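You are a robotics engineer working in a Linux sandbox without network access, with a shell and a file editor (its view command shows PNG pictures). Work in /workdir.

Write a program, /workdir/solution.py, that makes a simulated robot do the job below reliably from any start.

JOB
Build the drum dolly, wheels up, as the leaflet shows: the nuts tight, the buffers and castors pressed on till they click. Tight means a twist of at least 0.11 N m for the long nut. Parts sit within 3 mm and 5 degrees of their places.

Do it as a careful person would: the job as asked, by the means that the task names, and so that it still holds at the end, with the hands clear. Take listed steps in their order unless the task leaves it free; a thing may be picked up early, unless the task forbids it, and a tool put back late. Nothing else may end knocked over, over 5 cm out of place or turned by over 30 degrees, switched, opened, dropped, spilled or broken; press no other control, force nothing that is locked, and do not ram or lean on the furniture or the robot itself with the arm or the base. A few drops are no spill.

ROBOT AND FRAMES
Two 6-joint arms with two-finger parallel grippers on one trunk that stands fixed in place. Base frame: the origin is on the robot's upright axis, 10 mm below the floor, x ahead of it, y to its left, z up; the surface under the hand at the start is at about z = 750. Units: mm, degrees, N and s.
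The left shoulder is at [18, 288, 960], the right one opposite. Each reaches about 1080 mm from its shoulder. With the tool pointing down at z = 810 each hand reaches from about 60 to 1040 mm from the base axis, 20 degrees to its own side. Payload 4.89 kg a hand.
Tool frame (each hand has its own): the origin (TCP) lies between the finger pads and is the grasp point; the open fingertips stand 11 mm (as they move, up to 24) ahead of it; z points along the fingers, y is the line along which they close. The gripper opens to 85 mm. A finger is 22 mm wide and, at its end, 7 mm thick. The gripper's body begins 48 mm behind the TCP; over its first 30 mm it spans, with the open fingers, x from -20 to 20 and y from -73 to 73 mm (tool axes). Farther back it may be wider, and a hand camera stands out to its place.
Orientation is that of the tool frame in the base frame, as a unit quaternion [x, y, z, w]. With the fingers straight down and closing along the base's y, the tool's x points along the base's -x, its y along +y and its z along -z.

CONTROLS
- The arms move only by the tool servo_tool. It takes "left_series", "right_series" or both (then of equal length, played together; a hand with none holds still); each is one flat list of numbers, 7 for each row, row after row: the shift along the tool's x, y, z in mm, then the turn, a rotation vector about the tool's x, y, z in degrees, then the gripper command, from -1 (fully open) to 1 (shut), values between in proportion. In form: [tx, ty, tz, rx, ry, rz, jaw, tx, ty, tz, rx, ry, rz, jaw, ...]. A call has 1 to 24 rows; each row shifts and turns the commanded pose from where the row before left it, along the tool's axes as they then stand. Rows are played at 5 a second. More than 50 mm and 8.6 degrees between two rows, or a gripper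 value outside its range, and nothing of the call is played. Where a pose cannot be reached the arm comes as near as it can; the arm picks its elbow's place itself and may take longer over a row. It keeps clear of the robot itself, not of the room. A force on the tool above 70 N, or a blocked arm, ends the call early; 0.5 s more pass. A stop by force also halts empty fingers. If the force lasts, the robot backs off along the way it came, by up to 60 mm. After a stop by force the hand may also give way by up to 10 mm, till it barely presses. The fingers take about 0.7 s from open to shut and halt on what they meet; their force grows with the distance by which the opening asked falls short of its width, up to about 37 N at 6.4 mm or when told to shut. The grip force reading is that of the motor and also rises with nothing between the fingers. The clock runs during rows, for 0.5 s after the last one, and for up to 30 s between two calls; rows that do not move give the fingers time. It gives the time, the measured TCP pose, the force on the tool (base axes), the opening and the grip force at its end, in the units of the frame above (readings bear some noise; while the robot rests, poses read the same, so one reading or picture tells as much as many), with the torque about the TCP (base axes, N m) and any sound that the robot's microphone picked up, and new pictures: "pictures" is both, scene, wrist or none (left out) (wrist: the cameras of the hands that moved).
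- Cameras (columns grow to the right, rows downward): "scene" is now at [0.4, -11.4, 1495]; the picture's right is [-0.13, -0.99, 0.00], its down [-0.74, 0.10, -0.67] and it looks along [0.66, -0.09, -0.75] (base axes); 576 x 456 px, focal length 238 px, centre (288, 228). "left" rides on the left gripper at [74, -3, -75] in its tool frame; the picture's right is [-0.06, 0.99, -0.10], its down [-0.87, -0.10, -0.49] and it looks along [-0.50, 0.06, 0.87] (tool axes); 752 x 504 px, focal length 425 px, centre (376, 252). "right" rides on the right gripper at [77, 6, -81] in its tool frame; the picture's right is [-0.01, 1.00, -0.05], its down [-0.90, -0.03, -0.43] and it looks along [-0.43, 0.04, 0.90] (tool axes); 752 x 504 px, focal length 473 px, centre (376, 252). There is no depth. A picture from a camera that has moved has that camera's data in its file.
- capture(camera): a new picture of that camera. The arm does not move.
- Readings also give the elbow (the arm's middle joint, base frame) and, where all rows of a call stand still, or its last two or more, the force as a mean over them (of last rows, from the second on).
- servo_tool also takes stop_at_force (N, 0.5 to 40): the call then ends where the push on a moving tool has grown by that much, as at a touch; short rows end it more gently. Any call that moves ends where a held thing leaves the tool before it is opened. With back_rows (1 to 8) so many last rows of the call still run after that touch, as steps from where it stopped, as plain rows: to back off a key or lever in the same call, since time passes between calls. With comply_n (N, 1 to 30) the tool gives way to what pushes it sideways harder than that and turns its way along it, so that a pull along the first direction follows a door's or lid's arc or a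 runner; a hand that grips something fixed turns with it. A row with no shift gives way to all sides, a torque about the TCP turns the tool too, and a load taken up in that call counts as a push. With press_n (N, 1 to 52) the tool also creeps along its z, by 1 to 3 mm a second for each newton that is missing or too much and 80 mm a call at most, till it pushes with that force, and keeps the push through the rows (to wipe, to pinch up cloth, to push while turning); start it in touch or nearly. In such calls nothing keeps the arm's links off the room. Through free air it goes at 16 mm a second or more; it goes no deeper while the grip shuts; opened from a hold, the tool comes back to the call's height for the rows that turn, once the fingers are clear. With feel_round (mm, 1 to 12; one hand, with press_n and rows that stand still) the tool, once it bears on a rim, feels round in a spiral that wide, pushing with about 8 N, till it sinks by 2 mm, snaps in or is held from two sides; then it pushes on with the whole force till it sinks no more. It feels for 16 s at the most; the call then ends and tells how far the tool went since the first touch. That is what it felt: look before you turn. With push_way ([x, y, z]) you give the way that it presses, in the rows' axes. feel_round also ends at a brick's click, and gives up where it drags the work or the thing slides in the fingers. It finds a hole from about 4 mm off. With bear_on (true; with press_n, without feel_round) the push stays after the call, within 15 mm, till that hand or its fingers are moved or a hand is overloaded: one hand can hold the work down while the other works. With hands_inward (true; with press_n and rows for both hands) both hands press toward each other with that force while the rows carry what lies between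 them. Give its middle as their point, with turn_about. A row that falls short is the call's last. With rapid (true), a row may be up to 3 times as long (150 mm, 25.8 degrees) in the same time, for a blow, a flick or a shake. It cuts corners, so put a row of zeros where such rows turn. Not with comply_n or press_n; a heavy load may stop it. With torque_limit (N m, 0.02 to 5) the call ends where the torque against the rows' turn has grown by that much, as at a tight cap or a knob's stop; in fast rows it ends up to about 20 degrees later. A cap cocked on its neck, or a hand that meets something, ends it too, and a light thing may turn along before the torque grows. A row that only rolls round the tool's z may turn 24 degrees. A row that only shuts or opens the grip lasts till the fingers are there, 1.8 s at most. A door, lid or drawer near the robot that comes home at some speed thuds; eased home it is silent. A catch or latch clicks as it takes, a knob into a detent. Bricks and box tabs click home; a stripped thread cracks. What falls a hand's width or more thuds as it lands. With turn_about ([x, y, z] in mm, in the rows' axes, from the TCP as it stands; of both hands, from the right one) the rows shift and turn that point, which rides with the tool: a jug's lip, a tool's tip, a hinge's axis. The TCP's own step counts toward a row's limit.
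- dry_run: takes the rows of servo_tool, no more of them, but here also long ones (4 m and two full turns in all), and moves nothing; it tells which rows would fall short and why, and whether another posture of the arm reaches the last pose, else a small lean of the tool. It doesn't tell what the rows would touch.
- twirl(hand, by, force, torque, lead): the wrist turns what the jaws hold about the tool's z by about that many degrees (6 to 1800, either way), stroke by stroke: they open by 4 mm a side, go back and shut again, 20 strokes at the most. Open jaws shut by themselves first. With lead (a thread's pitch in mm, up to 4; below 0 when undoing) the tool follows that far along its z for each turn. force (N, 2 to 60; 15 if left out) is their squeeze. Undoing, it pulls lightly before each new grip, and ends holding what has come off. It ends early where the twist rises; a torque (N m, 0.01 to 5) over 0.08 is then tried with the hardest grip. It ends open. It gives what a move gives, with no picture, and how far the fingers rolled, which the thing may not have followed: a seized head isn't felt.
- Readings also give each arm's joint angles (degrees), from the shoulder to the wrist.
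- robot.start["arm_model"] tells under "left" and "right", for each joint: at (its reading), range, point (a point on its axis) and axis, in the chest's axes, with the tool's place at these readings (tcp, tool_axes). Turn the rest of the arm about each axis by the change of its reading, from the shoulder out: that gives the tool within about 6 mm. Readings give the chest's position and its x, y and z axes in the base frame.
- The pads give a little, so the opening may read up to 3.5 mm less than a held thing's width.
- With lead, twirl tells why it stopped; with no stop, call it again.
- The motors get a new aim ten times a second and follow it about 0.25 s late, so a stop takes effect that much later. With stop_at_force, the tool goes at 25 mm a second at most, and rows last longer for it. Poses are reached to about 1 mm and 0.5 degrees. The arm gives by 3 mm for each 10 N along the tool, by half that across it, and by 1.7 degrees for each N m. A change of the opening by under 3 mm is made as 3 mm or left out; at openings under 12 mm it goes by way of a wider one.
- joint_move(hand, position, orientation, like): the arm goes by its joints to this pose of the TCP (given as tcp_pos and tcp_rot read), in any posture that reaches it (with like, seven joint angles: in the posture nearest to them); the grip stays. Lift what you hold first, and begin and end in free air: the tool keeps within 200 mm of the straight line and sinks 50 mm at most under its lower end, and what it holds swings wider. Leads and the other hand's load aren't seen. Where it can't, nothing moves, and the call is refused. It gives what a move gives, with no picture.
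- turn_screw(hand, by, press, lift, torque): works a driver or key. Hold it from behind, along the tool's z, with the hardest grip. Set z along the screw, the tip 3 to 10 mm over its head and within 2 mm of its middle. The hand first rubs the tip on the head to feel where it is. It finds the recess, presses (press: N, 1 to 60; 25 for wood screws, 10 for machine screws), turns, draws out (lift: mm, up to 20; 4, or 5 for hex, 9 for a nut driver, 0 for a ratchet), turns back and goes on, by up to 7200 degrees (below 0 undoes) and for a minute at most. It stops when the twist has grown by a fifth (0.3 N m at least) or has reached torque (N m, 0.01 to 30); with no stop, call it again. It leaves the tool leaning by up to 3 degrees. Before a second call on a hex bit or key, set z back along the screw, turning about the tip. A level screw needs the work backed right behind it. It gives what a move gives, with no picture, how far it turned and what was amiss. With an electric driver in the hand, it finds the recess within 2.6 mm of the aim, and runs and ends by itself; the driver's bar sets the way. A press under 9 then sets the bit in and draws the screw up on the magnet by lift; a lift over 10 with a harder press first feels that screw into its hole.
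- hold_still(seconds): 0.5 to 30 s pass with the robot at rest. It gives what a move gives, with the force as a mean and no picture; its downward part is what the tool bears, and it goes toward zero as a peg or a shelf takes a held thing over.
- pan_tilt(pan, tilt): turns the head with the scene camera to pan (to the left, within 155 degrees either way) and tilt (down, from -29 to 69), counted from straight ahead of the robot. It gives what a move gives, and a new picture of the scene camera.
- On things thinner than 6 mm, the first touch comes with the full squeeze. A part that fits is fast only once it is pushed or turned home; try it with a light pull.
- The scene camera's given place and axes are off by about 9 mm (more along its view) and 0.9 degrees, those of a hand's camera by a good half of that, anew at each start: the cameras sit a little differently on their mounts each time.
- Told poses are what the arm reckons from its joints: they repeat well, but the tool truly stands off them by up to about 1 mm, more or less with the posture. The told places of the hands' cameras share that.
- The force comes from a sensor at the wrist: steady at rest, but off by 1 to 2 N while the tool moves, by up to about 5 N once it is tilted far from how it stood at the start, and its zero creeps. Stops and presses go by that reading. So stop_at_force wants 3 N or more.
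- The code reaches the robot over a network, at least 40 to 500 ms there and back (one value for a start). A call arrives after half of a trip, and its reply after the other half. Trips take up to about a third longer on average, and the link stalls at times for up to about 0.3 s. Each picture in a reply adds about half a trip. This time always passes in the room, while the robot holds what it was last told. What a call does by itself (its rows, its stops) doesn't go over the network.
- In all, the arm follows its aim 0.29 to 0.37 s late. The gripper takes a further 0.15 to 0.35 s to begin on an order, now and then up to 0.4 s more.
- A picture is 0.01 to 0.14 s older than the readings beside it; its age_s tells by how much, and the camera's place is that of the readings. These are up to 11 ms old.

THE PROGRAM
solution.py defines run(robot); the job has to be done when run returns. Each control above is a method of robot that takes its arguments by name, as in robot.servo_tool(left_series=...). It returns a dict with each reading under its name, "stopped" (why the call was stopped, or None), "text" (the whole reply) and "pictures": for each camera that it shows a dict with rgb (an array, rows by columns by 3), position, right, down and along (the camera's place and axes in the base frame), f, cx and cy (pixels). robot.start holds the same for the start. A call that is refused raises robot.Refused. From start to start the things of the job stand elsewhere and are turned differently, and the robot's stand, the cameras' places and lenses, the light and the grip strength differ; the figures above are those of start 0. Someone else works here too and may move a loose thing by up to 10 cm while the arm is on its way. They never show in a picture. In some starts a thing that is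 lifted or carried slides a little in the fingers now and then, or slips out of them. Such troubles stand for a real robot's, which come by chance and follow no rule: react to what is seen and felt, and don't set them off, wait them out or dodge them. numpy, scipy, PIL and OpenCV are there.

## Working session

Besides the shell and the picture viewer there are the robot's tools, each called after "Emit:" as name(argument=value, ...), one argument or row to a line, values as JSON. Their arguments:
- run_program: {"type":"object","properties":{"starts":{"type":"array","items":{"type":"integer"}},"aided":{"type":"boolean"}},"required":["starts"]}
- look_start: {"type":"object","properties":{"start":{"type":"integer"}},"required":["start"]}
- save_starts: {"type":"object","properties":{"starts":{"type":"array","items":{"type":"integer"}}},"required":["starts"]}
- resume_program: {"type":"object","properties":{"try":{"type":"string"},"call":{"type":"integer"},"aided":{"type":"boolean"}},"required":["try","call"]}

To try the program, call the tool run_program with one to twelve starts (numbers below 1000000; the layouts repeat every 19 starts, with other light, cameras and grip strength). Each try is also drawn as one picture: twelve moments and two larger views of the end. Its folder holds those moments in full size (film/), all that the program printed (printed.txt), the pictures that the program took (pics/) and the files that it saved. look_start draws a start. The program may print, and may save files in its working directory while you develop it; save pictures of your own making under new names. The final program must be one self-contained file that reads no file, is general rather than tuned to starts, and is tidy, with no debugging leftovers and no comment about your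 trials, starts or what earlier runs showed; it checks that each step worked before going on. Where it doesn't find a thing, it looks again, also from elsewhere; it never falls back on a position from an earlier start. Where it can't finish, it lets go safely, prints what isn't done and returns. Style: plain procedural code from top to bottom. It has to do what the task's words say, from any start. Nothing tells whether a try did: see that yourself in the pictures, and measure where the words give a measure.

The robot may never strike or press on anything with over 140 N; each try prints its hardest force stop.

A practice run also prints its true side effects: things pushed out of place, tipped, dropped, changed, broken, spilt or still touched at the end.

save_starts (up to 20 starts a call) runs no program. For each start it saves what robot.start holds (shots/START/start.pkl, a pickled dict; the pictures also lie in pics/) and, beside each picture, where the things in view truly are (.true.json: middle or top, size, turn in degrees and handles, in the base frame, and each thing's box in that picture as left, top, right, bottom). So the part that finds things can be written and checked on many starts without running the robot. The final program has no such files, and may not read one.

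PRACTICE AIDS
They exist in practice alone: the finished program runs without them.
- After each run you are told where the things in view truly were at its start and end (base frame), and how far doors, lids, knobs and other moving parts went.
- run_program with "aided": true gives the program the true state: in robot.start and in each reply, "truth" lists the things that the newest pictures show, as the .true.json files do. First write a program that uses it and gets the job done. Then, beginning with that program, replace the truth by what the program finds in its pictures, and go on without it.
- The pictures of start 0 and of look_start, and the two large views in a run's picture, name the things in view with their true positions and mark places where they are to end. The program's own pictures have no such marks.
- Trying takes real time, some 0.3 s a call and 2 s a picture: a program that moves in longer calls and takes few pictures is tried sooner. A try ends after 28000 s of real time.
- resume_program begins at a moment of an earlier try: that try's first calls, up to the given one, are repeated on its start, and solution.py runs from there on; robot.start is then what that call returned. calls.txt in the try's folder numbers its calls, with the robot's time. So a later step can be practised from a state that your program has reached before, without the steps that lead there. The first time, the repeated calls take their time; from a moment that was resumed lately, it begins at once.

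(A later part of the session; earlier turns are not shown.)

```bash
cd /workdir && cat src/d_vision.py src/e_arm.py
```

```text
# ---------------------------------------------------------------- seeing

def edge_tensor(rgb):
    """Per pixel, the products of the colour gradients (xx, xy, yy), in units of the picture's grain."""
    image = cv2.GaussianBlur(np.sqrt(rgb.astype(np.float32) + 8), (0, 0), 0.8)
    gx, gy = cv2.Scharr(image, cv2.CV_32F, 1, 0) / 32, cv2.Scharr(image, cv2.CV_32F, 0, 1) / 32
    total = np.ones((1, 3), np.float32)
    tensor = cv2.merge([cv2.transform(a * b, total) for a, b in ((gx, gx), (gx, gy), (gy, gy))])
    grain = np.sqrt(np.median(tensor[::4, ::4, 0] + tensor[::4, ::4, 2]))
    return tensor / np.float32(0.04 + 1.5 * grain) ** 2


def project(view, points):
    local = (points - view.pose[:3, 3]) @ view.pose[:3, :3]
    depth = np.maximum(local[..., 2], 1)
    return local[..., :2] / depth[..., None] * view.f + view.centre, depth


def in_picture(view, pixels, margin=3):
    height, width = view.rgb.shape[:2]
    return np.all((pixels > margin) & (pixels < [width - 1 - margin, height - 1 - margin]), axis=-1)


def sample(image, pixels):
    pixels = pixels.astype(np.float32)
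    return cv2.remap(image, pixels[..., 0], pixels[..., 1], cv2.INTER_LINEAR)


def hidden(points, eye, things):
    """Which points the things hide from the eye."""
    result = np.zeros(len(points), bool)

    def passing(starts, end, body):
        rays = end - starts
        t = np.clip(np.sum((body.middle - starts) * rays, 1) / np.sum(rays * rays, 1), 0, 1)
        return np.sum((starts + t[:, None] * rays - body.middle) ** 2, 1) < body.radius ** 2

    for thing in things:
        starts, end = to_shape(thing, points), to_shape(thing, eye)
        if not passing(starts, end, thing.shape).any():
            continue
        for body in thing.shape.solids:
            near = np.flatnonzero(passing(starts, end, body) & ~result)
            if len(near):
                height = starts[near] @ body.planes[:, :3].T + body.planes[:, 3] + 0.3
                rate = (end - starts[near]) @ body.planes[:, :3].T + 1e-9
                t = -height / rate
                result[near] = np.where(rate < 0, t, 0).max(1) < np.where(rate > 0, t, 1).min(1)
    return result


def facing_edges(shape, eye):
    """The rows of the edge table that lie on an outline or are creases turned to the eye."""
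    edges = shape.edges
    sight = eye - edges[:, :3]
    first, second = np.sum(sight * edges[:, 6:9], 1) > 0, np.sum(sight * edges[:, 9:12], 1) > 0
    return edges[(first != second) | (first & (edges[:, 12] > 0))]


def visible_edges(thing, view, others=()):
    """Points, directions and lengths of the pieces of edge that the view should show."""
    eye = view.pose[:3, 3]
    edges = facing_edges(thing.shape, to_shape(thing, eye))
    points = from_shape(thing, edges[:, :3])
    keep = in_picture(view, project(view, points)[0])
    keep[keep] = ~hidden(points[keep], eye, [thing, *view.screens, *others])
    return points[keep], edges[keep, 3:6] @ thing.pose[:3, :3].T, edges[keep, 13]


def edge_normals(view, points, directions):
    """Pixels of the points, the picture's unit normals to the edges, and how little each is foreshortened."""
    pixels, depth = project(view, points)
    along = project(view, points + directions)[0] - pixels
    return pixels, unit(along[:, ::-1] * [-1, 1]), np.minimum(np.linalg.norm(along, axis=1) * depth / view.f, 1)


def edge_strength(tensor, nx, ny):
    """Gradient across an edge with that normal, less the gradient along it."""
    across = tensor[..., 0] * (nx * nx) + tensor[..., 1] * (2 * nx * ny) + tensor[..., 2] * (ny * ny)
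    along = tensor[..., 0] + tensor[..., 2] - across
    across, along = np.maximum(across, 1e-6), np.maximum(along, 0)
    return np.sqrt(across), (across / (across + along)) ** 4


def match_edges(view, pixels, normals, spread):
    """For each model edge: the offset in pixels to the picture's edge near it, and how sure that is (0 to 1)."""
    reach = int(np.ceil(2.5 * spread)) + 1
    steps = np.arange(-reach, reach + 1)
    tensor = sample(view.tensor, pixels[:, None] + steps[:, None] * normals[:, None])
    strength, parallel = edge_strength(tensor, normals[:, :1], normals[:, 1:])
    before, here, after = strength[:, :-2], strength[:, 1:-1], strength[:, 2:]
    peak = (here > before) & (here >= after)
    offsets = steps[1:-1] + np.where(peak, (after - before) / np.maximum(2 * (2 * here - before - after), 1e-6), 0)
    weights = peak * parallel[:, 1:-1] * here ** 2 / (here ** 2 + 1) * np.exp(-0.5 * (offsets / spread) ** 2)
    pull = weights ** 2 * np.sqrt(here)
    return np.sum(pull * offsets, 1) / (pull.sum(1) + 1e-9), weights.max(1)


def fit(thing, views, shift, tilt, start=2.0, others=(), axes=np.eye(3), stretch=0):
    """Moves the thing till its edges lie on those in the views, and returns how well they do (0 to 1).

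    shift, tilt: how far it may be off along and about each of `axes` (0 holds it fast).
    start: how far from the model's edges, in mm, the search begins.
    """
    freedom = np.r_[np.broadcast_to(shift, 3), np.radians(np.broadcast_to(tilt, 3)), stretch]
    gone = np.zeros(7)
    for reach in np.geomspace(start, 0.3, 4 + int(2 * start)):
        pivot, rows, offsets, weights = middle(thing), [], [], []
        for view in views:
            points, directions, lengths = visible_edges(thing, view, others)
            if len(points) < 4:
                continue
            pixels, normals, facing = edge_normals(view, points, directions)
            depth = project(view, points)[1]
            offset, sure = match_edges(view, pixels, normals, max(0.9, reach * view.f / np.median(depth)))
            slant = -np.sum(normals * (pixels - view.centre), 1) / view.f
            push = np.c_[normals, slant] @ view.pose[:3, :3].T * (view.f / depth)[:, None]
            arm = points - pivot
            rows.append(np.c_[push @ axes, np.cross(arm, push) @ axes, np.sum(push * arm, 1)] * freedom)
            offsets.append(offset)
            weights.append(sure * lengths * facing)
        if not rows:
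            return 0.0
        rows, offsets, weights = np.vstack(rows), np.concatenate(offsets), np.concatenate(weights) / 4
        step = np.linalg.solve((rows.T * weights) @ rows + np.eye(7), rows.T @ (weights * offsets) - gone)
        gone += step
        step = step * freedom
        rotation = turn(axes @ step[3:6], np.degrees(1))
        thing.pose = frame(pivot + axes @ step[:3] + rotation @ (thing.pose[:3, 3] - pivot),
                           rotation @ thing.pose[:3, :3])
        thing.scale *= 1 + step[6]
    return agreement(thing, views, others)


def edge_tally(thing, views, others=()):
    """The length of edge that the views show where the thing's edges should be, and the length that they should show."""
    found, total = 0.0, 1e-6
    for view in views:
        points, directions, lengths = visible_edges(thing, view, others)
        if len(points) >= 4:
            pixels, normals, facing = edge_normals(view, points, directions)
            spread = max(1.0, 0.5 * view.f / np.median(project(view, points)[1]))
            found += np.sum(match_edges(view, pixels, normals, spread)[1] * lengths * facing)
            total += np.sum(lengths * facing)
    return found, total


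def agreement(thing, views, others=()):
    found, total = edge_tally(thing, views, others)
    return found / total


def evidence(thing, views, others=()):
    """How much more of the thing's edges is seen than chance would show."""
    found, total = edge_tally(thing, views, others)
    return found - 0.3 * total


# ---------------------------------------------------------------- the arms

class Trouble(Exception):
    """A step did not go as planned; the caller looks again and tries anew."""


def call(control, **arguments):
    try:
        reply = getattr(world.robot, control)(**arguments)
    except world.robot.Refused as refusal:
        raise Trouble(f"{control} was refused: {refusal}") from None
    if "left_tcp_pos" in reply:
        world.reading = reply
    world.clicks += any(sound in str(reply.get("heard")) for sound in ("snap", "click"))
    return reply


def tool(hand):
    reading = world.reading
    return frame(reading[hand + "_tcp_pos"], Rotation.from_quat(reading[hand + "_tcp_rot"]).as_matrix())


def opening(hand):
    return world.reading[hand + "_width"]


def joint_angles(hand):
    return np.array(world.reading[hand + "_joint angles"])


def fingertip(width):
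    """How far the fingertips stand ahead of the TCP at this opening."""
    return min(24.0, np.sqrt(57.2 ** 2 - (min(width, 85) / 2 - 5) ** 2) - 32.2)


def read_arm(start, hand):
    model = start["arm_model"][hand]
    chest = frame(start["chest position"], np.array(start["chest axes"]).T)
    axes = unit(np.array(model["axis"]) @ chest[:3, :3].T)
    return Record(at=np.array(model["at"]), limits=np.array(model["range"]), points=apply(chest, model["point"]),
                  axes=axes, tool=chest @ frame(model["tcp"], np.array(model["tool_axes"]).T))


def forward(arm, angles):
    """The tool's pose, and a point on and the direction of each joint's axis."""
    turns = Rotation.from_rotvec(arm.axes * (angles - arm.at)[:, None], degrees=True).as_matrix()
    axes, origin, points, directions = np.eye(3), np.zeros(3), [], []
    for point, axis, rotation in zip(arm.points, arm.axes, turns):
        points.append(origin + axes @ point)
        directions.append(axes @ axis)
        axes = axes @ rotation
        origin = points[-1] - axes @ point
    return frame(origin, axes) @ arm.tool, np.array(points), np.array(directions)


def joints_for(hand, pose, angles=None):
    """Joint angles, elbow up, that give this pose with room to spare; None if there are none."""
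    arm = world.arms[hand]
    follow = angles is not None
    angles = np.array(angles if follow else arm.at, float)
    for _ in range(40):
        now, points, directions = forward(arm, angles)
        error = np.r_[pose[:3, 3] - now[:3, 3], 300 * np.radians(now[:3, :3] @ turn_between(now, pose))]
        if length(error) < 0.5:
            if not follow:
                angles[6] = wrap(angles[6])
            spare = np.array([5, 3, -1, 14, 5, 5, 6]) * (0.5 if follow else 1)
            inside = np.all((angles > arm.limits[:, 0] + spare) & (angles < arm.limits[:, 1] - spare))
            return angles if inside and 20 < angles[5] < 160 else None
        jacobian = np.c_[np.cross(directions, now[:3, 3] - points), 300 * directions]
        step = np.degrees(jacobian @ np.linalg.solve(jacobian.T @ jacobian + 100 * np.eye(6), error))
        angles += step * min(1, 25 / np.abs(step).max())
        angles[3] = max(angles[3], 4)
    return None


def between(a, b, t):
    return frame(a[:3, 3] + t * (b[:3, 3] - a[:3, 3]), a[:3, :3] @ turn(turn_between(a, b), t))


def line(a, b, step=45.0, count=1):
    """Poses from a to b, without a, each one row of the servo from the last."""
    count = int(np.ceil(max(count, length(b[:3, 3] - a[:3, 3]) / step, length(turn_between(a, b)) / 8.2)))
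    return [between(a, b, (k + 1) / count) for k in range(count)]


def play(paths, **options):
    """Moves each hand along its poses, one row each; the lists are equally long."""
    rows = {}
    for hand, path in paths.items():
        jaw = float(np.clip(1 - world.jaws[hand] / 42.5, -1, 1))
        rows[hand] = [[*(inverse(a) @ b)[:3, 3].round(3), *turn_between(a, b).round(3), jaw]
                      for a, b in zip([tool(hand), *path], path)]
    for first in range(0, max(map(len, rows.values())), 24):
        reply = call("servo_tool", **options, **{hand + "_series": np.ravel(series[first:first + 24]).tolist()
                                                 for hand, series in rows.items()})
        if reply["stopped"]:
            break
    return reply


def follow_path(hand, waypoints, step=45.0, rest=2, **options):
    path = [tool(hand)]
    for pose in waypoints:
        path += line(path[-1], pose, step)
    return play({hand: path[1:] + path[-1:] * rest}, **options)


def move(hand, *waypoints, step=45.0, rest=2):
    """A move through free air, which nothing should stop."""
    reply = follow_path(hand, waypoints, step, rest)
    if reply["stopped"]:
        raise Trouble(f"the {hand} hand was stopped: {reply['stopped']}")


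def set_jaws(hand, width):
    world.jaws[hand] = width
    return play({hand: [tool(hand)] * 2})
```

```bash
cd /workdir && cat src/f_plan.py src/g_survey.py src/h_search.py
```

```text
# ---------------------------------------------------------------- keeping clear

ARM_RADIUS = 72.0


@lru_cache
def hand_balls(width):
    """Balls (x, y, z, radius) in the tool's frame that cover the hand at this opening."""
    tip, half = fingertip(width), width / 2
    finger = [(x, half + y, tip - back, 0) for back, thick in ((0, 7), (5, 10), (10, 13), (18, 14), (26, 14), (34, 14))
              for x in (-11, -5.5, 0, 5.5, 11) for y in (0, thick)]
    finger += [(x, half + 8, tip - 46, 9) for x in (-11, 0, 11)]
    finger += [(0, half + 23, tip - 50, 12), (0, half / 2 + 42, -52, 15), (0, 60, -74, 16), (0, 16, -68, 22)]
    body = [(0, 0, z, 42) for z in (-120, -150, -180, -210, -242, -272)]
    body += [(-40, 0, -103, 27), (82, 0, -98, 26), (55, 0, -115, 12)]
    return np.vstack([finger, np.array(finger) * [1, -1, 1, 1], body])


def gap_to(points, things, radii=0.0):
    """The smallest distance from the points, or balls round them, to the things; it errs low, and is 50 at most."""
    points = np.atleast_2d(points)
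    gap, radii = 50.0, np.broadcast_to(radii, len(points))
    for thing in things:
        local = to_shape(thing, points)
        for body in [thing.shape, *thing.shape.bulk]:
            near = (np.linalg.norm(local - body.middle, axis=1) - body.radius) * thing.scale - radii < gap
            if body is thing.shape:
                if not near.any():
                    break
            elif near.any():
                heights = (local[near] @ body.planes[:, :3].T + body.planes[:, 3]).max(1)
                gap = min(gap, np.min(heights * thing.scale - radii[near]))
    return gap


def obstacles(*but):
    return [thing for thing in (world.wall, world.leaflet, world.pan, *world.woodwork, *world.parts)
            if not any(thing is b for b in but)]


def hand_gap(pose, width, things):
    """The hand's distance from the things; its bulky parts get a margin."""
    balls = hand_balls(round(width))
    return gap_to(apply(pose, balls[:, :3]), things, balls[:, 3] * 1.15)


def hand_height(pose, width):
    balls = hand_balls(round(width))
    return np.min(balls[:, :3] @ pose[2, :3] - balls[:, 3] * 1.15) + pose[2, 3] - world.table


def arm_gap(hand, angles, things):
    joints = forward(world.arms[hand], angles)[1]
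    points = np.array([joints[5], joints[4], *np.linspace(joints[4], joints[3], 6)[1:]])
    return min(gap_to(points, things, ARM_RADIUS), points[:, 2].min() - ARM_RADIUS - world.table)


def reaches(hand, pose):
    angles = joints_for(hand, pose)
    return angles is not None and arm_gap(hand, angles, obstacles()) > 0


def load_points(hand, pose):
    load = world.loads[hand]
    return apply(pose @ load.grip, load.part.shape.edges[::3, :3] * world.scale)


def room_for(hand, pose):
    """How far the hand at this pose, and what it holds, are from the bench and the things on it."""
    load, width = world.loads[hand], max(opening(hand), world.jaws[hand])
    things = obstacles(load.part if load else None)
    gap = min(hand_gap(pose, width, things), hand_height(pose, width))
    if load:
        points = load_points(hand, pose)
        gap = min(gap, gap_to(points, things), points[:, 2].min() - world.table)
    return gap


def crossing(hand, start, end, final, step):
    """Poses on the line between two others; the hand turns as it would while its joints go to `final`."""
    angles = joint_angles(hand)
    count = int(np.ceil(max(length(end[:3, 3] - start[:3, 3]) / step, np.abs(final - angles).max() / min(7, step / 4), 1)))
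    return [frame(between(start, end, t)[:3, 3], forward(world.arms[hand], angles + t * (final - angles))[0][:3, :3])
            for t in np.arange(1, count) / count]


def high_route(hand, goal, final, height, drawn_in):
    """Up, across at this height over the bench and down, the upper corners drawn toward the shoulder."""
    corners = []
    for pose in (tool(hand), goal):
        outward = (pose[:3, 3] - world.arms[hand].points[0]) * [1, 1, 0]
        back = np.clip(length(outward) - 600, 0, drawn_in)
        corners.append(shifted(pose, max(0, world.table + height - pose[2, 3]) * Z - back * unit(outward)))
    return [corners[0], *crossing(hand, *corners, final, 44), corners[1], goal]


def low_route(hand, goal, final):
    """For a load: away from the bench's edge, then slowly across, no higher than the things in the way demand."""
    start, corners = tool(hand), world.bench.shape.corners[:, :2]
    local = to_shape(world.bench, start[:3, 3])
    local[:2] = np.clip(local[:2], corners.min(0) + 100, corners.max(0) - 100)
    inland = frame(from_shape(world.bench, local), start[:3, :3])
    poses, heights = [start, *line(start, inland, 20), *crossing(hand, inland, goal, final, 20), goal], []
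    for pose in poses:
        pose = shifted(pose, (world.table + 30 - load_points(hand, pose)[:, 2].min()) * Z)
        while room_for(hand, pose) < 17 and pose[2, 3] < world.table + 300:
            pose = shifted(pose, 8 * Z)
        heights.append(pose[2, 3])
    heights[0], heights[-1] = max(heights[0], start[2, 3]), max(heights[-1], goal[2, 3])
    apart = abs(np.arange(len(poses)) - np.arange(len(poses))[:, None])
    heights = np.max(heights - 15 * np.maximum(apart - 1, 0), 1)
    poses = [shifted(pose, (height - pose[2, 3]) * Z) for pose, height in zip(poses, heights)]
    return [*line(start, poses[0], 15), *poses[1:], *line(poses[-1], goal, 15)]


def clear_path(hand, waypoints):
    """The way through the waypoints, row by row; None if the arm cannot follow it or comes too near to something."""
    path = [tool(hand)]
    for pose in waypoints:
        if not np.allclose(pose, path[-1]):
            path += line(path[-1], pose)
    angles, ends = joint_angles(hand), [(pose[:2, 3], room_for(hand, pose)) for pose in (path[0], path[-1])]
    for before, pose in zip(path, path[1:]):
        angles = joints_for(hand, pose, angles)
        if angles is None or arm_gap(hand, angles, obstacles()) < -8:
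            return None
        for probe in (between(before, pose, 0.5), pose):
            if room_for(hand, probe) < min(15, *(gap - 2 + 0.1 * length(probe[:2, 3] - at) for at, gap in ends)):
                return None
    return path[1:] or path


def find_route(hand, goal):
    final = joints_for(hand, goal)
    if final is None:
        return None
    path = world.loads[hand] and clear_path(hand, low_route(hand, goal, final))
    for height, drawn_in in ((0, 0), (120, 0), (170, 0), (120, 60), (170, 120), (230, 200), (320, 300)):
        path = path or clear_path(hand, high_route(hand, goal, final, height, drawn_in))
    return path


def rest_pose(hand):
    return frame((430, SIDE[hand] * 480, world.table + 260), pointing())


def go(hand, goal):
    path = find_route(hand, goal)
    if not path:
        raise Trouble(f"there is no clear way for the {hand} hand")
    for waypoints in (path, [goal]):
        move(hand, *waypoints)
        if length(tool(hand)[:3, 3] - goal[:3, 3]) < 5 and length(turn_between(tool(hand), goal)) < 2:
            return
    raise Trouble(f"the {hand} hand fell short of its goal")


def park(hand):
    if length(tool(hand)[:3, 3] - rest_pose(hand)[:3, 3]) > 30:
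        go(hand, rest_pose(hand))


def travel(hand, goal):
    """Takes the hand to the goal by a clear way, once the other hand is out of it."""
    park(OTHER[hand])
    go(hand, goal)


def by_nearness(spot):
    """Both hands, the handier one for this spot first; the one that is already out has a head start."""
    return sorted(HANDS, key=lambda hand: length(spot - world.arms[hand].points[0])
                  - 120 * (length(tool(hand)[:3, 3] - rest_pose(hand)[:3, 3]) > 30))


# ---------------------------------------------------------------- pictures and the cameras' mounts

# Tool poses of the left hand (x, y, z, yaw, pitch, roll) from which it sees its half of the bench,
# all well above it. The right hand mirrors them.
SURVEY = [(600, 170, 1080, 0, -25, 0), (600, 400, 1070, 20, -15, 10), (690, 420, 1060, 10, 12, 0),
          (700, 200, 1070, -15, 10, -10), (680, 260, 1040, -70, -10, 0), (680, 330, 1000, 70, -20, 0),
          (560, 320, 950, 0, 0, -20), (560, 170, 950, -60, 10, 0), (570, 300, 950, 0, -25, 0)]


def make_view(hand, picture):
    axes = Rotation.from_matrix(np.array([picture["right"], picture["down"], picture["along"]]).T).as_matrix()
    told, rgb = frame(picture["position"], axes), np.asarray(picture["rgb"], np.uint8)
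    width = opening(hand)
    fingers = [Record(shape=FINGER, scale=1.0, pose=tool(hand) @ frame(axes=turn(Z, half_turn))
                      @ frame((0, width / 2, fingertip(width)))) for half_turn in (0, 180)]
    return Record(hand=hand, rgb=rgb, tensor=edge_tensor(rgb), told=told, pose=told @ world.mounts[hand],
                  f=picture["f"], centre=np.array([picture["cx"], picture["cy"]]) - 0.5, screens=fingers)


def snap(hand):
    return make_view(hand, call("capture", camera=hand)["pictures"][hand])


def survey_pose(hand, x, y, z, yaw, pitch, roll):
    return frame((x, SIDE[hand] * y, z), pointing(SIDE[hand] * yaw, pitch, SIDE[hand] * roll))


def survey_views(afresh):
    """Pictures from all stations; with `afresh`, from somewhat beside them."""
    views = []
    for station in SURVEY:
        station = station + afresh * world.dice.uniform([-20, 0, 0, -6, -4, -4], [20, 30, 20, 6, 4, 4])
        goals = {hand: survey_pose(hand, *station) for hand in HANDS}
        count = max(len(line(tool(hand), goal)) for hand, goal in goals.items())
        if play({hand: line(tool(hand), goal, count=count) + [goal] * 3 for hand, goal in goals.items()})["stopped"]:
            raise Trouble("a hand was stopped while looking round")
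        views += [snap(hand) for hand in HANDS]
    return views


def feature_pairs(views):
    """Rows of (view, other view, ray in the one, ray in the other) for spots that two views show."""
    sift, spots, rows = cv2.SIFT_create(2500, contrastThreshold=0.008, enable_precise_upscale=True), [], []
    for view in views:
        keys, descriptors = sift.detectAndCompute(cv2.cvtColor(view.rgb, cv2.COLOR_RGB2GRAY), None)
        small = np.array([key.size < 12 for key in keys])
        spots.append(((np.array([key.pt for key in keys])[small] - view.centre) / view.f, descriptors[small]))
    for i, j in product(range(len(views)), repeat=2):
        if i < j and length(views[i].told[:3, 3] - views[j].told[:3, 3]) > 20:
            rows += [[i, j, *spots[i][0][best.queryIdx], 1, *spots[j][0][best.trainIdx], 1]
                     for best, second in cv2.BFMatcher().knnMatch(spots[i][1], spots[j][1], k=2)
                     if best.distance < 0.8 * second.distance]
    return np.array(rows)


def calibrate(hand, views):
    """Finds how the camera truly sits on the hand: rays to the same spot must meet. Returns the spots."""
    pairs = feature_pairs(views)

    def meet(offset):
        poses = np.array([view.told for view in views]) @ frame(offset[:3], turn(offset[3:], 1))
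        first, second = poses[pairs[:, 0].astype(int)], poses[pairs[:, 1].astype(int)]
        a = np.einsum("nij,nj->ni", first[:, :3, :3], pairs[:, 2:5])
        b = np.einsum("nij,nj->ni", second[:, :3, :3], pairs[:, 5:8])
        base, normal = second[:, :3, 3] - first[:, :3, 3], np.cross(a, b)
        depths = np.array([np.sum(np.cross(base, ray) * normal, 1) for ray in (b, a)]) / np.sum(normal ** 2, 1)
        miss = np.sum(base * unit(normal), 1) / np.hypot(*depths) * views[0].f
        return miss, depths.min(0), first[:, :3, 3] + a * depths[0][:, None]

    offset = np.zeros(6)
    miss, depth, spots = meet(offset)
    pairs = pairs[(abs(miss) < 15) & (depth > 100) & (abs(spots[:, 2] - 875) < 175)]
    for noise in (3, 1, 0.4):
        offset = least_squares(lambda x: meet(x)[0], offset, loss="cauchy", f_scale=noise).x
    world.mounts[hand] = frame(offset[:3], turn(offset[3:], 1))
    for view in views:
        view.pose = view.told @ world.mounts[hand]
    miss, _, spots = meet(offset)
    return spots[abs(miss) < 0.7]


def look(target, distance=180, side=Z, unlike=(), hands=None):
    """A picture of the target from as near that side as a hand can get, and from elsewhere than earlier views."""
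    used = [view.pose[:3, 3] - target for view in unlike]
    blinds = [thing for thing in obstacles() if gap_to(target, [thing]) > 6]
    options = []
    for rank, hand in enumerate(hands or by_nearness(target)):
        camera, now = world.cameras[hand], tool(hand)
        for yaw, pitch, roll in product(range(-150, 151, 30), (-35, -20, 0, 15, 35), (-25, 0, 25)):
            axes = pointing(yaw, pitch, roll)
            sight = -axes @ camera[:3, :3] @ unit(np.array([0, -0.08, 1]))
            cost = (angle(sight, side) + 0.25 * length(turn_between(now, axes)) + 40 * rank
                    + 2 * sum(max(0, 35 - angle(sight, other)) for other in used))
            options += [(cost + extra / 4, hand, frame(target + sight * (distance + extra) - axes @ camera[:3, 3], axes))
                        for extra in (0, 50, 110)]
    for _, hand, pose in sorted(options, key=lambda option: option[0]):
        if (hand_height(pose, 85) > 55 and hand_gap(pose, 85, obstacles()) > 20
                and not hidden(target[None], (pose @ world.cameras[hand])[:3, 3], blinds)[0] and reaches(hand, pose)):
            if not world.loads[hand]:
                world.jaws[hand] = 85
            if find_route(hand, pose):
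                travel(hand, pose)
                return snap(hand)
    raise Trouble("a spot cannot be seen from anywhere")


# ---------------------------------------------------------------- searching for a thing near a spot

# How each kind can rest on a flat top, the handiest way first:
# (turn about x, then about y, the yaw after which it looks the same).
RESTING = {
    "leg": [(0, 0, 360), (0, -90, 360), (0, 90, 360), (90, 0, 360), (-90, 0, 360), (180, -5, 360)],
    "washer": [(0, 0, 1)],
    "nut": [(90, 0, 360), (0, 0, 60), (180, 0, 60)],
    "buffer": [(0, 0, 1), (90, 0, 360), (180, 0, 1)],
    "castor": [(94, 0, 360), (-94, 0, 360), (0, 59, 360), (0, -100, 360)],
}


def resting_turns(kind, step):
    return [turn(Z, yaw) @ turn(Y, pitch) @ turn(X, roll)
            for roll, pitch, period in RESTING[kind] for yaw in np.arange(0, period, step)]


def all_turns(kind, step=18):
    """Orientations about `step` degrees apart, leaving out those that look the same."""
    period = {"washer": 1, "buffer": 1, "nut": 60}.get(kind, 360)
    return [turn(Z, yaw) @ turn(Y, lean) @ turn(Z, spin) for lean in np.arange(step / 2, 180, step)
            for yaw in np.arange(0, 360, step / np.sin(np.radians(lean))) for spin in np.arange(0, period, step)]


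def resting(kind, axes, spot, scale=None):
    """A thing with these axes, its middle over the spot and its lowest point at the spot's height."""
    thing = new_part(kind, frame(axes=axes), scale)
    thing.pose[:3, 3] = spot - np.r_[middle(thing)[:2], from_shape(thing, thing.shape.corners)[:, 2].min()]
    return thing


def best_views(views, spot, count, others=()):
    """The nearest views in which nothing hides the spot."""
    probes = spot + 12 * np.array([X, -X, Y, -Y])
    seen = [np.sum(in_picture(view, project(view, probes)[0], 10)
                   & ~hidden(probes, view.pose[:3, 3], [*view.screens, *others])) for view in views]
    order = sorted(range(len(views)), key=lambda k: (-seen[k], length(views[k].pose[:3, 3] - spot)))
    return [views[k] for k in order[:count] if seen[k] >= 2]


@lru_cache(maxsize=None)
def outline(kind, direction):
    thing = new_part(kind, np.eye(4), 1.0)
    eye = thing.shape.middle + 300 * unit(np.array(direction))
    edges = facing_edges(thing.shape, eye)
    return edges[~hidden(edges[:, :3], eye, [thing])]


def edge_field(view, pixel, step, half):
    """Around the pixel, in cells `step` pixels wide: each edge's normal as a doubled angle."""
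    cells = pixel + step * np.dstack(np.meshgrid(*[np.arange(-half, half + 1)] * 2))
    corner = np.clip(cells[0, 0], 0, np.array(view.rgb.shape[1::-1]) - 2).astype(int)
    crop = tuple(slice(start, start + int(2 * half * step) + 2) for start in corner[::-1])
    xx, xy, yy = cv2.split(view.tensor[crop])
    field = cv2.merge([xx - yy, 2 * xy]) * (view.unexplained[crop] / (xx + yy + 3))[..., None]
    field = sample(cv2.GaussianBlur(field, (0, 0), 0.8 * step), cells - corner)
    return field - cv2.GaussianBlur(field, (0, 0), 4)


def search(guesses, views, span, lifts=(0,), cell=1.5):
    """Shifts each guess, by up to `span` sideways, to where its edges match best; returns them best first."""
    centre = np.mean([middle(guess) for guess in guesses], 0)
    shifts = np.array(list(product(*[np.arange(-span, span + 0.1, cell)] * 2, lifts)))
    size, patches = max(guess.shape.radius * guess.scale + length(middle(guess) - centre) for guess in guesses), []
    for view in views:
        pixel, depth = project(view, centre)
        step = cell * view.f / depth
        moved = np.round((project(view, centre + shifts)[0] - pixel) / step).astype(int)
        reach, half = np.abs(moved).max(), int(1.5 * size / cell)
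        windows = sliding_window_view(edge_field(view, pixel, step, half + reach), (2 * reach + 1,) * 2 + (2,))[:, :, 0]
        patches.append((view, pixel, step, half, windows, (moved + reach) @ [1, 2 * reach + 1]))
    for guess in guesses:
        scores, total = 0, 0
        for view, pixel, step, half, windows, where in patches:
            sight = unit(to_shape(guess, view.pose[:3, 3]) - guess.shape.middle)
            edges = outline(guess.kind, tuple(np.round(5 * sight)))
            pixels, normals, facing = edge_normals(view, from_shape(guess, edges[:, :3]),
                                                   edges[:, 3:6] @ guess.pose[:3, :3].T)
            columns, rows = np.clip(np.round((pixels - pixel) / step) + half, 0, 2 * half).astype(int).T
            (nx, ny), weights = normals.T, edges[:, 13] * facing
            wanted = (np.array([nx * nx - ny * ny, 2 * nx * ny]) * weights).astype(np.float32)
            both = wanted @ windows[rows, columns].reshape(len(rows), -1)
            scores, total = scores + (both[0, 0::2] + both[1, 1::2])[where], total + weights.sum()
        guess.score = scores.max() / total
        guess.pose = shifted(guess.pose, shifts[scores.argmax()])
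    return sorted(guesses, key=lambda guess: -guess.score)


def best_fit(guesses, views, shift, tilt, **options):
    for guess in guesses:
        guess.score = fit(guess, views, shift, tilt, **options)
    return max(guesses, key=lambda guess: guess.score)
```

```bash
cd /workdir && cat src/i_bench.py src/j_parts.py
```

```text
# ---------------------------------------------------------------- the bench and what is on it

MAP = np.dstack(np.mgrid[360:1200:2.0, -700:700:2.0])


def silhouettes(view, things):
    mask = np.zeros(view.rgb.shape[:2], np.uint8)
    for thing in things:
        for body in thing.shape.solids:
            pixels, depth = project(view, from_shape(thing, np.vstack([body.corners, body.edges[:, :3]])))
            if np.sum(depth > 10) > 2:
                cv2.fillConvexPoly(mask, cv2.convexHull(pixels[depth > 10].round().astype(np.int32)), 1)
    return cv2.dilate(mask, np.ones((7, 7)))


def explain(view):
    """Blanks out the known parts, and the edges of the things on which others may lie."""
    mask = silhouettes(view, view.screens + world.parts + [world.leaflet])
    for thing in [world.bench, world.pan] + world.woodwork:
        points, directions, lengths = visible_edges(thing, view)
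        ends = [project(view, points + side * directions * lengths[:, None])[0] for side in (-0.5, 0.5)]
        cv2.polylines(mask, np.stack(ends, 1).round().astype(np.int32), False, 1, 7)
    view.unexplained = 1 - mask


def bench_tint(view):
    """The picture's colour cast, taken from the grey bench round the pan."""
    pixels = project(view, world.pan.pose[:3, 3] + np.mgrid[-140:141:10, -380:381:10, :1].reshape(3, -1).T)[0]
    columns, rows = pixels[in_picture(view, pixels)].astype(int).T
    colours = np.vstack([view.rgb[rows, columns] + 10.0, np.ones((20, 3))])
    return np.float32(np.median(colours / colours.mean(1, keepdims=True), 0))


def cue(view, kind):
    """Per pixel, 0 to 1: how much it looks like the kind. Steel shows as a huddle of edges that run all ways."""
    if kind in ("leg", "buffer", "wood"):
        red, green, blue = cv2.split(cv2.blur(view.rgb / bench_tint(view), (3, 3)))
        total = red + green + blue + 30
        colours = {"leg": blue - red > 0.18 * total, "buffer": red - green > 0.24 * total,
                   "wood": (red - blue > 0.07 * total) & (green - blue > 0.3 * (red - green))}
        return np.float32(colours[kind] * view.unexplained)
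    energy = view.tensor[..., 0] + view.tensor[..., 2]
    if kind == "edge":
        return energy ** 2 / (energy ** 2 + 25)
    edges = view.tensor * (view.unexplained * energy / (energy ** 2 + 16))[..., None]
    xx, xy, yy = cv2.split(cv2.blur(cv2.blur(edges, (25, 25)), (9, 9)))
    return 3 * (xx + yy - np.hypot(xx - yy, 2 * xy))


def from_above(views, images, height, screens):
    """The mean of the images as a map of the plane at that height over the bench."""
    total, cell_to_base = 0, np.array([[0, 2, MAP[0, 0, 0]], [2, 0, MAP[0, 0, 1]], [0, 0, world.table + height], [0, 0, 1]])
    for view, image in zip(views, images):
        lens = np.array([[view.f, 0, view.centre[0]], [0, view.f, view.centre[1]], [0, 0, 1]])
        seen = np.float32(1 - silhouettes(view, view.screens + screens))
        total = total + cv2.warpPerspective(cv2.merge([cv2.blur(image, (3, 3)) * seen, seen]),
                                            lens @ inverse(view.pose)[:3] @ cell_to_base, MAP.shape[1::-1],
                                            flags=cv2.INTER_LINEAR | cv2.WARP_INVERSE_MAP)
    return total[..., 0] / np.maximum(total[..., 1], 1.5)


def peak(chart):
    return MAP[np.unravel_index(chart.argmax(), chart.shape)]


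def find_bench_height(spots):
    """The lowest height at which many spots lie."""
    heights = np.sort(spots[:, 2])
    crowd = np.searchsorted(heights, heights + 1.5) - np.searchsorted(heights, heights - 1.5)
    level = heights[np.argmax(crowd > 0.35 * crowd.max())]
    for _ in range(5):
        level = np.median(heights[abs(heights - level) < 3])
    return level


def find_leaflet(views, spots):
    """The leaflet is the sloping plane on which most of the higher spots lie."""
    spots = spots[spots[:, 2] > world.table + 45] - world.table * Z
    feet = spots[:, :2] - np.outer(spots[:, 2], [0.485, 0])
    on_it = max((abs(ahead - at) < 3 for ahead in (feet @ turn(Z, yaw)[:2, 0] for yaw in np.arange(-12, 12, 0.5))
                 for at in ahead[::3]), key=np.sum)
    slant, ahead = np.polyfit(feet[on_it, 1], feet[on_it, 0], 1)
    guesses = [new_part("leaflet", frame([ahead + slant * y, y, world.table], turn(Z, heading([1, -slant]))), scale)
               for y in np.mean(np.percentile(feet[on_it, 1], [3, 97])) + np.arange(-150, 150, 3)
               for scale in np.arange(0.92, 1.2, 0.02)]
    rules = SHAPES["leaflet"].edges
    rules = rules[(abs(rules[:, 0] - 0.485 * rules[:, 2]) < 1) & (rules[:, 2] < 140)]
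    points, scores = np.array([from_shape(guess, rules[:, :3]) for guess in guesses]), 0
    for view in views:
        nx, ny = edge_normals(view, points[len(points) // 2], rules[:, 3:6] @ guesses[0].pose[:3, :3].T)[1].T
        strength, parallel = edge_strength(sample(cv2.GaussianBlur(view.tensor, (0, 0), 1.5), project(view, points)[0]), nx, ny)
        scores = scores + np.sum(parallel ** 3 * strength ** 2 / (strength ** 2 + 1), 1)
    return best_fit([guesses[k] for k in np.argsort(-scores)[:3]], views, (5, 5, 0), (0, 0, 2), start=3, stretch=0.02)


def find_pan(views, scales):
    """The pan's rim is a ring of edges; its pins then tell how it is turned."""
    edges = from_above(views, [cue(view, "edge") for view in views], PAN_TOP, [world.leaflet])
    radii = np.hypot(*np.mgrid[-180:181:2.0, -180:181:2.0])
    rings = {scale: (radii - 139 * scale) / 2.5 for scale in scales}
    rings = {scale: cv2.filter2D(edges, -1, np.exp(-off ** 2 / 2) - np.exp(-off ** 2 / 18) / 3)
             for scale, off in rings.items()}
    scale = max(rings, key=lambda scale: rings[scale].max())
    spot = np.r_[peak(rings[scale]), world.table]
    pan = new_part("pan", frame(spot), scale)
    views = sorted(views, key=lambda view: -len(visible_edges(pan, view)[0]))[:10]
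    stretch = 0.02 * (len(scales) > 1)
    fit(pan, views, (5, 5, 0), 0, start=3, stretch=stretch)
    pan = max((new_part("pan", pan.pose @ frame(axes=turn(Z, yaw)), pan.scale) for yaw in np.arange(-45, 45, 1.0)),
              key=lambda guess: agreement(guess, views))
    pan.score = fit(pan, views, (5, 5, 0), (0, 0, 3), stretch=stretch)
    if pan.score < 0.55 * FOUND["pan"]:
        raise Trouble("the pan was not found")
    return pan


def find_bench(views):
    """The bench's top and the wall behind it, from the straight edges round the pan."""
    edges = from_above(views, [cue(view, "edge") for view in views], 0, [world.leaflet, world.pan]).ravel()
    places = MAP.reshape(-1, 2) - world.pan.pose[:2, 3]

    def edge(direction, nearest, farthest, beside):
        ahead, aside = (places @ turn(Z, direction)[:2, :2]).T
        inside = (ahead > nearest) & (ahead < farthest) & (aside > beside[0]) & (aside < beside[1])
        rows = ((ahead[inside] - nearest) / 2).astype(int)
        profile = np.bincount(rows, np.sqrt(edges[inside] + 0.01)) / np.maximum(np.bincount(rows), 1)
        profile = np.convolve(profile, [-1, -1, 0, 0, 1, 2, 1, 0, 0, -1, -1], "valid")
        return profile.max(), nearest + 2 * profile.argmax() + 11

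    yaw = max(np.arange(-12, 12, 0.25), key=lambda yaw: edge(yaw, 250, 500, (-600, 600)))
    back, front = edge(yaw, 250, 500, (-600, 600))[1], edge(yaw + 180, 130, 280, (-400, 400))[1]
    left, right = edge(yaw + 90, 340, 600, (-back, front))[1], edge(yaw - 90, 340, 600, (-front, back))[1]
    pose = frame(world.pan.pose[:3, 3], turn(Z, yaw))
    return [Record(kind=kind, pose=pose, scale=1.0, shape=union([body]))
            for kind, body in (("bench", box((-front, back), (-right, left), (-1, 0))),
                               ("wall", box((back, back + 300), (-900, 900), (0, 900))))]


def inside_bench(places):
    """How far the places (x, y) are from the bench's nearest edge; negative outside it."""
    local = (places - world.bench.pose[:2, 3]) @ world.bench.pose[:2, :2]
    corners = world.bench.shape.corners[:, :2]
    return np.minimum(local - corners.min(0), corners.max(0) - local).min(-1)


def find_woodwork(views):
    """The ribbed strip for the washers and the drilled block for the castors."""
    wood = from_above(views, [cue(view, "wood") for view in views], 14, [world.leaflet])
    wood = cv2.morphologyEx(np.uint8((wood > 0.5) & (inside_bench(MAP) > 12)), cv2.MORPH_CLOSE, np.ones((7, 7)))
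    count, labels = cv2.connectedComponents(wood)
    found = []
    for places in (MAP[labels == label] for label in range(1, count)):
        if len(places) > 600:
            spot, yaw = np.r_[places.mean(0), world.table], heading(np.linalg.eigh(np.cov(places.T))[1][:, 1])
            near = best_views(views, spot, 6)
            guesses = [search([resting(kind, turn(Z, yaw + off) @ turn(X, roll), spot, scale)
                               for off in (-3, -1.5, 0, 1.5, 3) for scale in np.arange(0.9, 1.16, 0.025)],
                              near, 24, cell=2)[0] for kind, roll in (("strip", 0), ("block", 0), ("block", 90))]
            found.append(best_fit(guesses, near, (5, 5, 0), (0, 0, 3), start=3, stretch=0.02))
    return sorted(found, key=lambda thing: -thing.score)[:2]


# ---------------------------------------------------------------- finding the parts

ORDER = ("leg", "washer", "nut", "buffer", "castor")

# The share of a part's edges that must be seen for it to count as found.
FOUND = {"leg": 0.58, "buffer": 0.5, "washer": 0.55, "castor": 0.38, "nut": 0.42, "pan": 0.5}

# Kinds that the same cue points to.
SORTS = (("leg",), ("buffer",), ("castor", "nut", "washer"))


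def missing(kind):
    return 4 - sum(part.kind == kind for part in world.parts)


def seated(kind):
    return {part.seat: part for part in world.parts if part.kind == kind and part.seat is not None}


def seat_pose(kind, seat):
    """Where the part sits on the pan once it is home."""
    if kind == "castor":
        leg = seated("leg")[seat]
        return frame(from_shape(leg, [SOCKET_AT, 0, SOCKET_TOP]), turn(Z, heading(leg.pose[:, 0])))
    radius, degrees = (122.2, 90 * seat) if kind == "buffer" else (72, 90 * seat + 45)
    height = PAN_TOP + {"washer": LEG_TOP, "nut": LEG_TOP + WASHER_TOP + NUT_HALF}.get(kind, 0)
    return world.pan.pose @ frame(on_pan(radius, degrees, height) * world.scale, turn(Z, degrees))


def set_pan(pose):
    """The pan is now at this pose, and with it all that is on it."""
    for part in world.parts:
        if part.seat is not None:
            part.pose = pose @ inverse(world.pan.pose) @ part.pose
    world.pan.pose = pose


def refit(thing, views):
    """Updates a resting thing's pose from the views; False if they don't show it there.

    A single view tells neither its height nor its tilt, and little along the line of sight.
    """
    shift, tilt = np.array([5.0, 5, 0]), np.array([0, 0, min(8, 300 / thing.shape.radius)])
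    if len(views) == 1:
        shift, tilt = shift / 15, tilt / 15
    elif thing.kind in ORDER and thing.seat is None:
        shift[2], tilt[:2] = (0.5, 5 * (thing.kind == "castor")) if thing.flat else (3, 5)
    near, far = (best_fit([new_part(thing.kind, thing.pose, thing.scale)], views, shift, tilt, start=start,
                          others=obstacles(thing)) for start in (1.5, 4.5))
    seen = far if far.score > near.score + 0.03 else near
    if seen.score < 0.7 * FOUND.get(thing.kind, 0.5):
        return False
    if thing is world.pan:
        set_pan(seen.pose)
    thing.pose = seen.pose
    return True


def refit_seat(kind, seat, views):
    """Updates the pan and, where a part of this kind bears on it, the leg at this seat."""
    if not refit(world.pan, views):
        raise Trouble("the pan is no longer where it was")
    if kind in ("nut", "castor"):
        refit(seated("leg")[seat], views)


def supports(kind, spot):
    """(height of a top near the spot, the orientations that a part of this kind may have on it)."""
    turns = resting_turns(kind, min(15, 400 / SHAPES[kind].radius))
    tops = [(world.table, turns)]
    for thing in [world.pan] + world.woodwork:
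        if gap_to([*spot[:2], world.table + 4], [thing]) < 12:
            top = world.table + thing.scale * (PAN_TOP if thing is world.pan else thing.shape.corners[:, 2].max())
            tops.append((top, turns))
            if (kind, thing.kind) == ("castor", "block"):
                tops.append((top - STEM * world.scale, [turn(Z, yaw) for yaw in range(0, 360, 10)]))
    return tops


def identify(kind, spot, views, askew):
    """The part of this kind that best explains the views near the spot, lying flat or, with `askew`, anyhow."""
    others, radius = obstacles(), SHAPES[kind].radius
    guesses = [guess for height, turns in supports(kind, spot) for guess in
               search([resting(kind, axes, np.r_[spot[:2], height]) for axes in turns], views, 12 + radius / 2)[:4]]
    tilt = 4 if kind == "castor" else 0
    flat = best_fit(guesses, views, (5, 5, 0.5), (tilt, tilt, 8), others=others)
    if not askew or flat.score > FOUND[kind] + 0.08:
        return flat
    guesses = search([resting(kind, axes, np.r_[spot[:2], world.table]) for axes in all_turns(kind)],
                     views[:4], 8 + radius / 2, np.arange(0, 64, 2.0), cell=2)[:16]
    leaning = best_fit([best_fit(guesses, views, 5, 10, start=3, others=others)], views, 5, 10, others=others)
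    leaning.flat = False
    leaning.score -= 0.1 if kind in ("nut", "washer") else 0.03
    return max(flat, leaning, key=lambda part: part.score)


def try_spot(kinds, spot, views, askew=False, leniency=1.0):
    """Adds the part at the spot to the known ones, if it is one of these kinds."""
    views = best_views(views, spot, 5, [world.leaflet])
    for kind in filter(missing, kinds if len(views) > 1 else ()):
        part = identify(kind, spot, views, askew)
        if (part.score > FOUND[kind] * leniency and gap_to(middle(part), obstacles()) > -1
                and all(length(middle(part) - middle(other)) > 12 for other in world.parts if other.kind == kind)):
            world.parts.append(part)
            return True
    return False


def likely_spots(kind, views):
    """Spots, the likeliest first, where the views show something like this kind that no known thing explains."""
    for view in views:
        explain(view)
    images, heights = [cue(view, kind) for view in views], (15, 45)
    charts = np.array([cv2.GaussianBlur(from_above(views, images, height, [world.leaflet]), (0, 0), 4)
                       for height in heights])
    ahead = (MAP - world.bench.pose[:2, 3]) @ world.bench.pose[:2, 0] - world.bench.shape.middle[0]
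    on_a_top = abs(ahead) < np.ptp(world.bench.shape.corners[:, 0]) / 2
    chart, spots = charts.max(0) * on_a_top * np.interp(inside_bench(MAP), [-110, -40, 10, 25], [0, 0.4, 0.4, 1]), []
    while chart.max() > 0.03 and len(spots) < 16:
        spots.append(np.r_[peak(chart), world.table + heights[charts.argmax(0).flat[chart.argmax()]]])
        chart[np.linalg.norm(MAP - spots[-1][:2], axis=2) < 28] = 0
    return spots


def find_flat_parts(views):
    for view in views:
        explain(view)
    for strip in world.woodwork:
        for rib in strip.shape.solids[1:]:
            try_spot(["washer"], from_shape(strip, rib.middle), views)
    for kinds in SORTS:
        barren, known = [], -1
        while any(map(missing, kinds)) and len(world.parts) > known:
            known = len(world.parts)
            for spot in likely_spots(kinds[0], views):
                fresh = all(length((spot - other)[:2]) > 12 for other in barren)
                if fresh and gap_to(spot, world.parts[known:]) > 40:
                    if not try_spot(kinds, spot, views):
                        barren.append(spot)


def hunt(kinds, views, leniency):
    """Takes closer looks at the spots that are still unexplained, for dim parts and those that lean on something."""
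    visited = []
    while any(map(missing, kinds)) and len(visited) < 6:
        spots = [spot for spot in likely_spots(kinds[0], views)
                 if all(length((spot - other)[:2]) > 25 for other in visited)]
        if not spots:
            return
        visited.append(spots[0])
        close = []
        for _ in range(3):
            close.append(look(spots[0], 210, unlike=close))
            explain(close[-1])
        views += close
        try_spot(kinds, spots[0], views, askew=True, leniency=leniency)


def fill_gaps(views):
    """Adds views till every part of the bench has been seen from several sides."""
    low, high = world.bench.shape.corners.min(0) + 55, world.bench.shape.corners.max(0) - 55
    probes = from_shape(world.bench, list(product(np.linspace(low[0], high[0], 5), np.linspace(low[1], high[1], 8), [15])))
    probes = [probe for probe in probes if gap_to(probe, [world.leaflet]) > 15]
    for _ in range(10):
        seen = [[view for view in best_views(views, probe, 3, [world.leaflet]) if length(view.pose[:3, 3] - probe) < 430]
                for probe in probes]
        worst = min(range(len(probes)), key=lambda k: len(seen[k]))
        if len(seen[worst]) == 3:
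            return
        views.append(look(probes[worst], 270, unlike=seen[worst]))


def learn_bench(views):
    """Calibrates the cameras, and measures the bench, the leaflet and the kit's scale."""
    spots = np.vstack([calibrate(hand, [view for view in views if view.hand == hand]) for hand in HANDS])
    world.cameras = {view.hand: inverse(tool(view.hand)) @ view.pose for view in views[-2:]}
    world.table = find_bench_height(spots)
    world.leaflet = find_leaflet(views, spots)
    world.pan = find_pan(views, np.arange(0.88, 1.16, 0.015))
    world.scale = world.pan.scale
    world.bench, world.wall = find_bench(views)


def take_stock(views, kind, leniency):
    """Finds the pan and all loose things anew; `kind` is the one being mounted."""
    pan = find_pan(views, [world.scale])
    quarters = round((heading(world.pan.pose[:, 0]) - heading(pan.pose[:, 0])) / 90)
    set_pan(pan.pose @ frame(axes=turn(Z, 90 * quarters)))
    fill_gaps(views)
    earlier, world.parts, world.woodwork = world.parts, [part for part in world.parts if part.done], []
    for view in views:
        explain(view)
    world.woodwork = find_woodwork(views)
    for seat in set(range(4)) - set(seated(kind)):
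        adopt(kind, seat, views)
    find_flat_parts(views)
    for kinds in SORTS:
        hunt(kinds, views, leniency if kind in kinds else 1.0)
    for part, old in product(world.parts, earlier):
        if part.kind == old.kind and length(middle(part) - middle(old)) < 15:
            part.failures = old.failures


def adopt(kind, seat, views):
    """Looks whether a part already stands on this seat."""
    place = shifted(seat_pose(kind, seat), PROUD[kind] * Z)
    guesses = [new_part(kind, place @ frame(axes=turn(Z, yaw))) for yaw in range(0, {"castor": 360, "nut": 60}.get(kind, 1), 15)]
    part = best_fit(guesses, best_views(views, middle(guesses[0]), 5), 3, (3, 3, 10), start=3, others=obstacles())
    if part.score > FOUND[kind] and length(part.pose[:3, 3] - place[:3, 3]) < 3 + PROUD[kind]:
        part.seat = seat
        world.parts.append(part)


def bore_evidence(nut, end, views):
    """Above zero if the views show a bore in that end of the nut, below zero if they show none."""
    bore = Record(shape=Record(**{**vars(nut.shape), "edges": ring(4.2, end * NUT_HALF * Z, end * Z)}),
                  pose=nut.pose, scale=nut.scale)
    return sum((agreement(bore, [view], obstacles(nut)) - 0.35) * len(visible_edges(bore, view, obstacles(nut))[0])
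               * max(0, end * unit(to_shape(nut, view.pose[:3, 3]))[2] - 0.3) for view in views)


def inspect(part):
    """Measures a loose part and its neighbours from close by; of a nut, it also finds the open end."""
    spot = middle(part)
    views, sides = [look(spot)], [Z]
    if part.kind == "nut" and abs(part.pose[2, 2]) < 0.9:
        nearer = np.sign(part.pose[:3, 2] @ (world.arms[views[0].hand].points[0] - spot))
        sides = [end * nearer * part.pose[:3, 2] + Z for end in (1, -1)]
    for side in sides:
        views.append(look(spot, side=side, unlike=views))
        if not refit(part, views):
            raise Trouble(f"a {part.kind} is no longer where it was")
        if part.kind == "nut":
            reversal = bore_evidence(part, 1, views) - bore_evidence(part, -1, views)
            if reversal > part.failures * world.dice.normal():
                part.pose = part.pose @ frame(axes=turn(X, 180))
            if abs(reversal) > 1 and not part.failures:
                break
    for thing in [world.pan, *world.woodwork, *world.parts]:
        if thing is not part and thing.seat is None and gap_to(from_shape(part, part.shape.corners), [thing]) < 25:
            refit(thing, views)
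```

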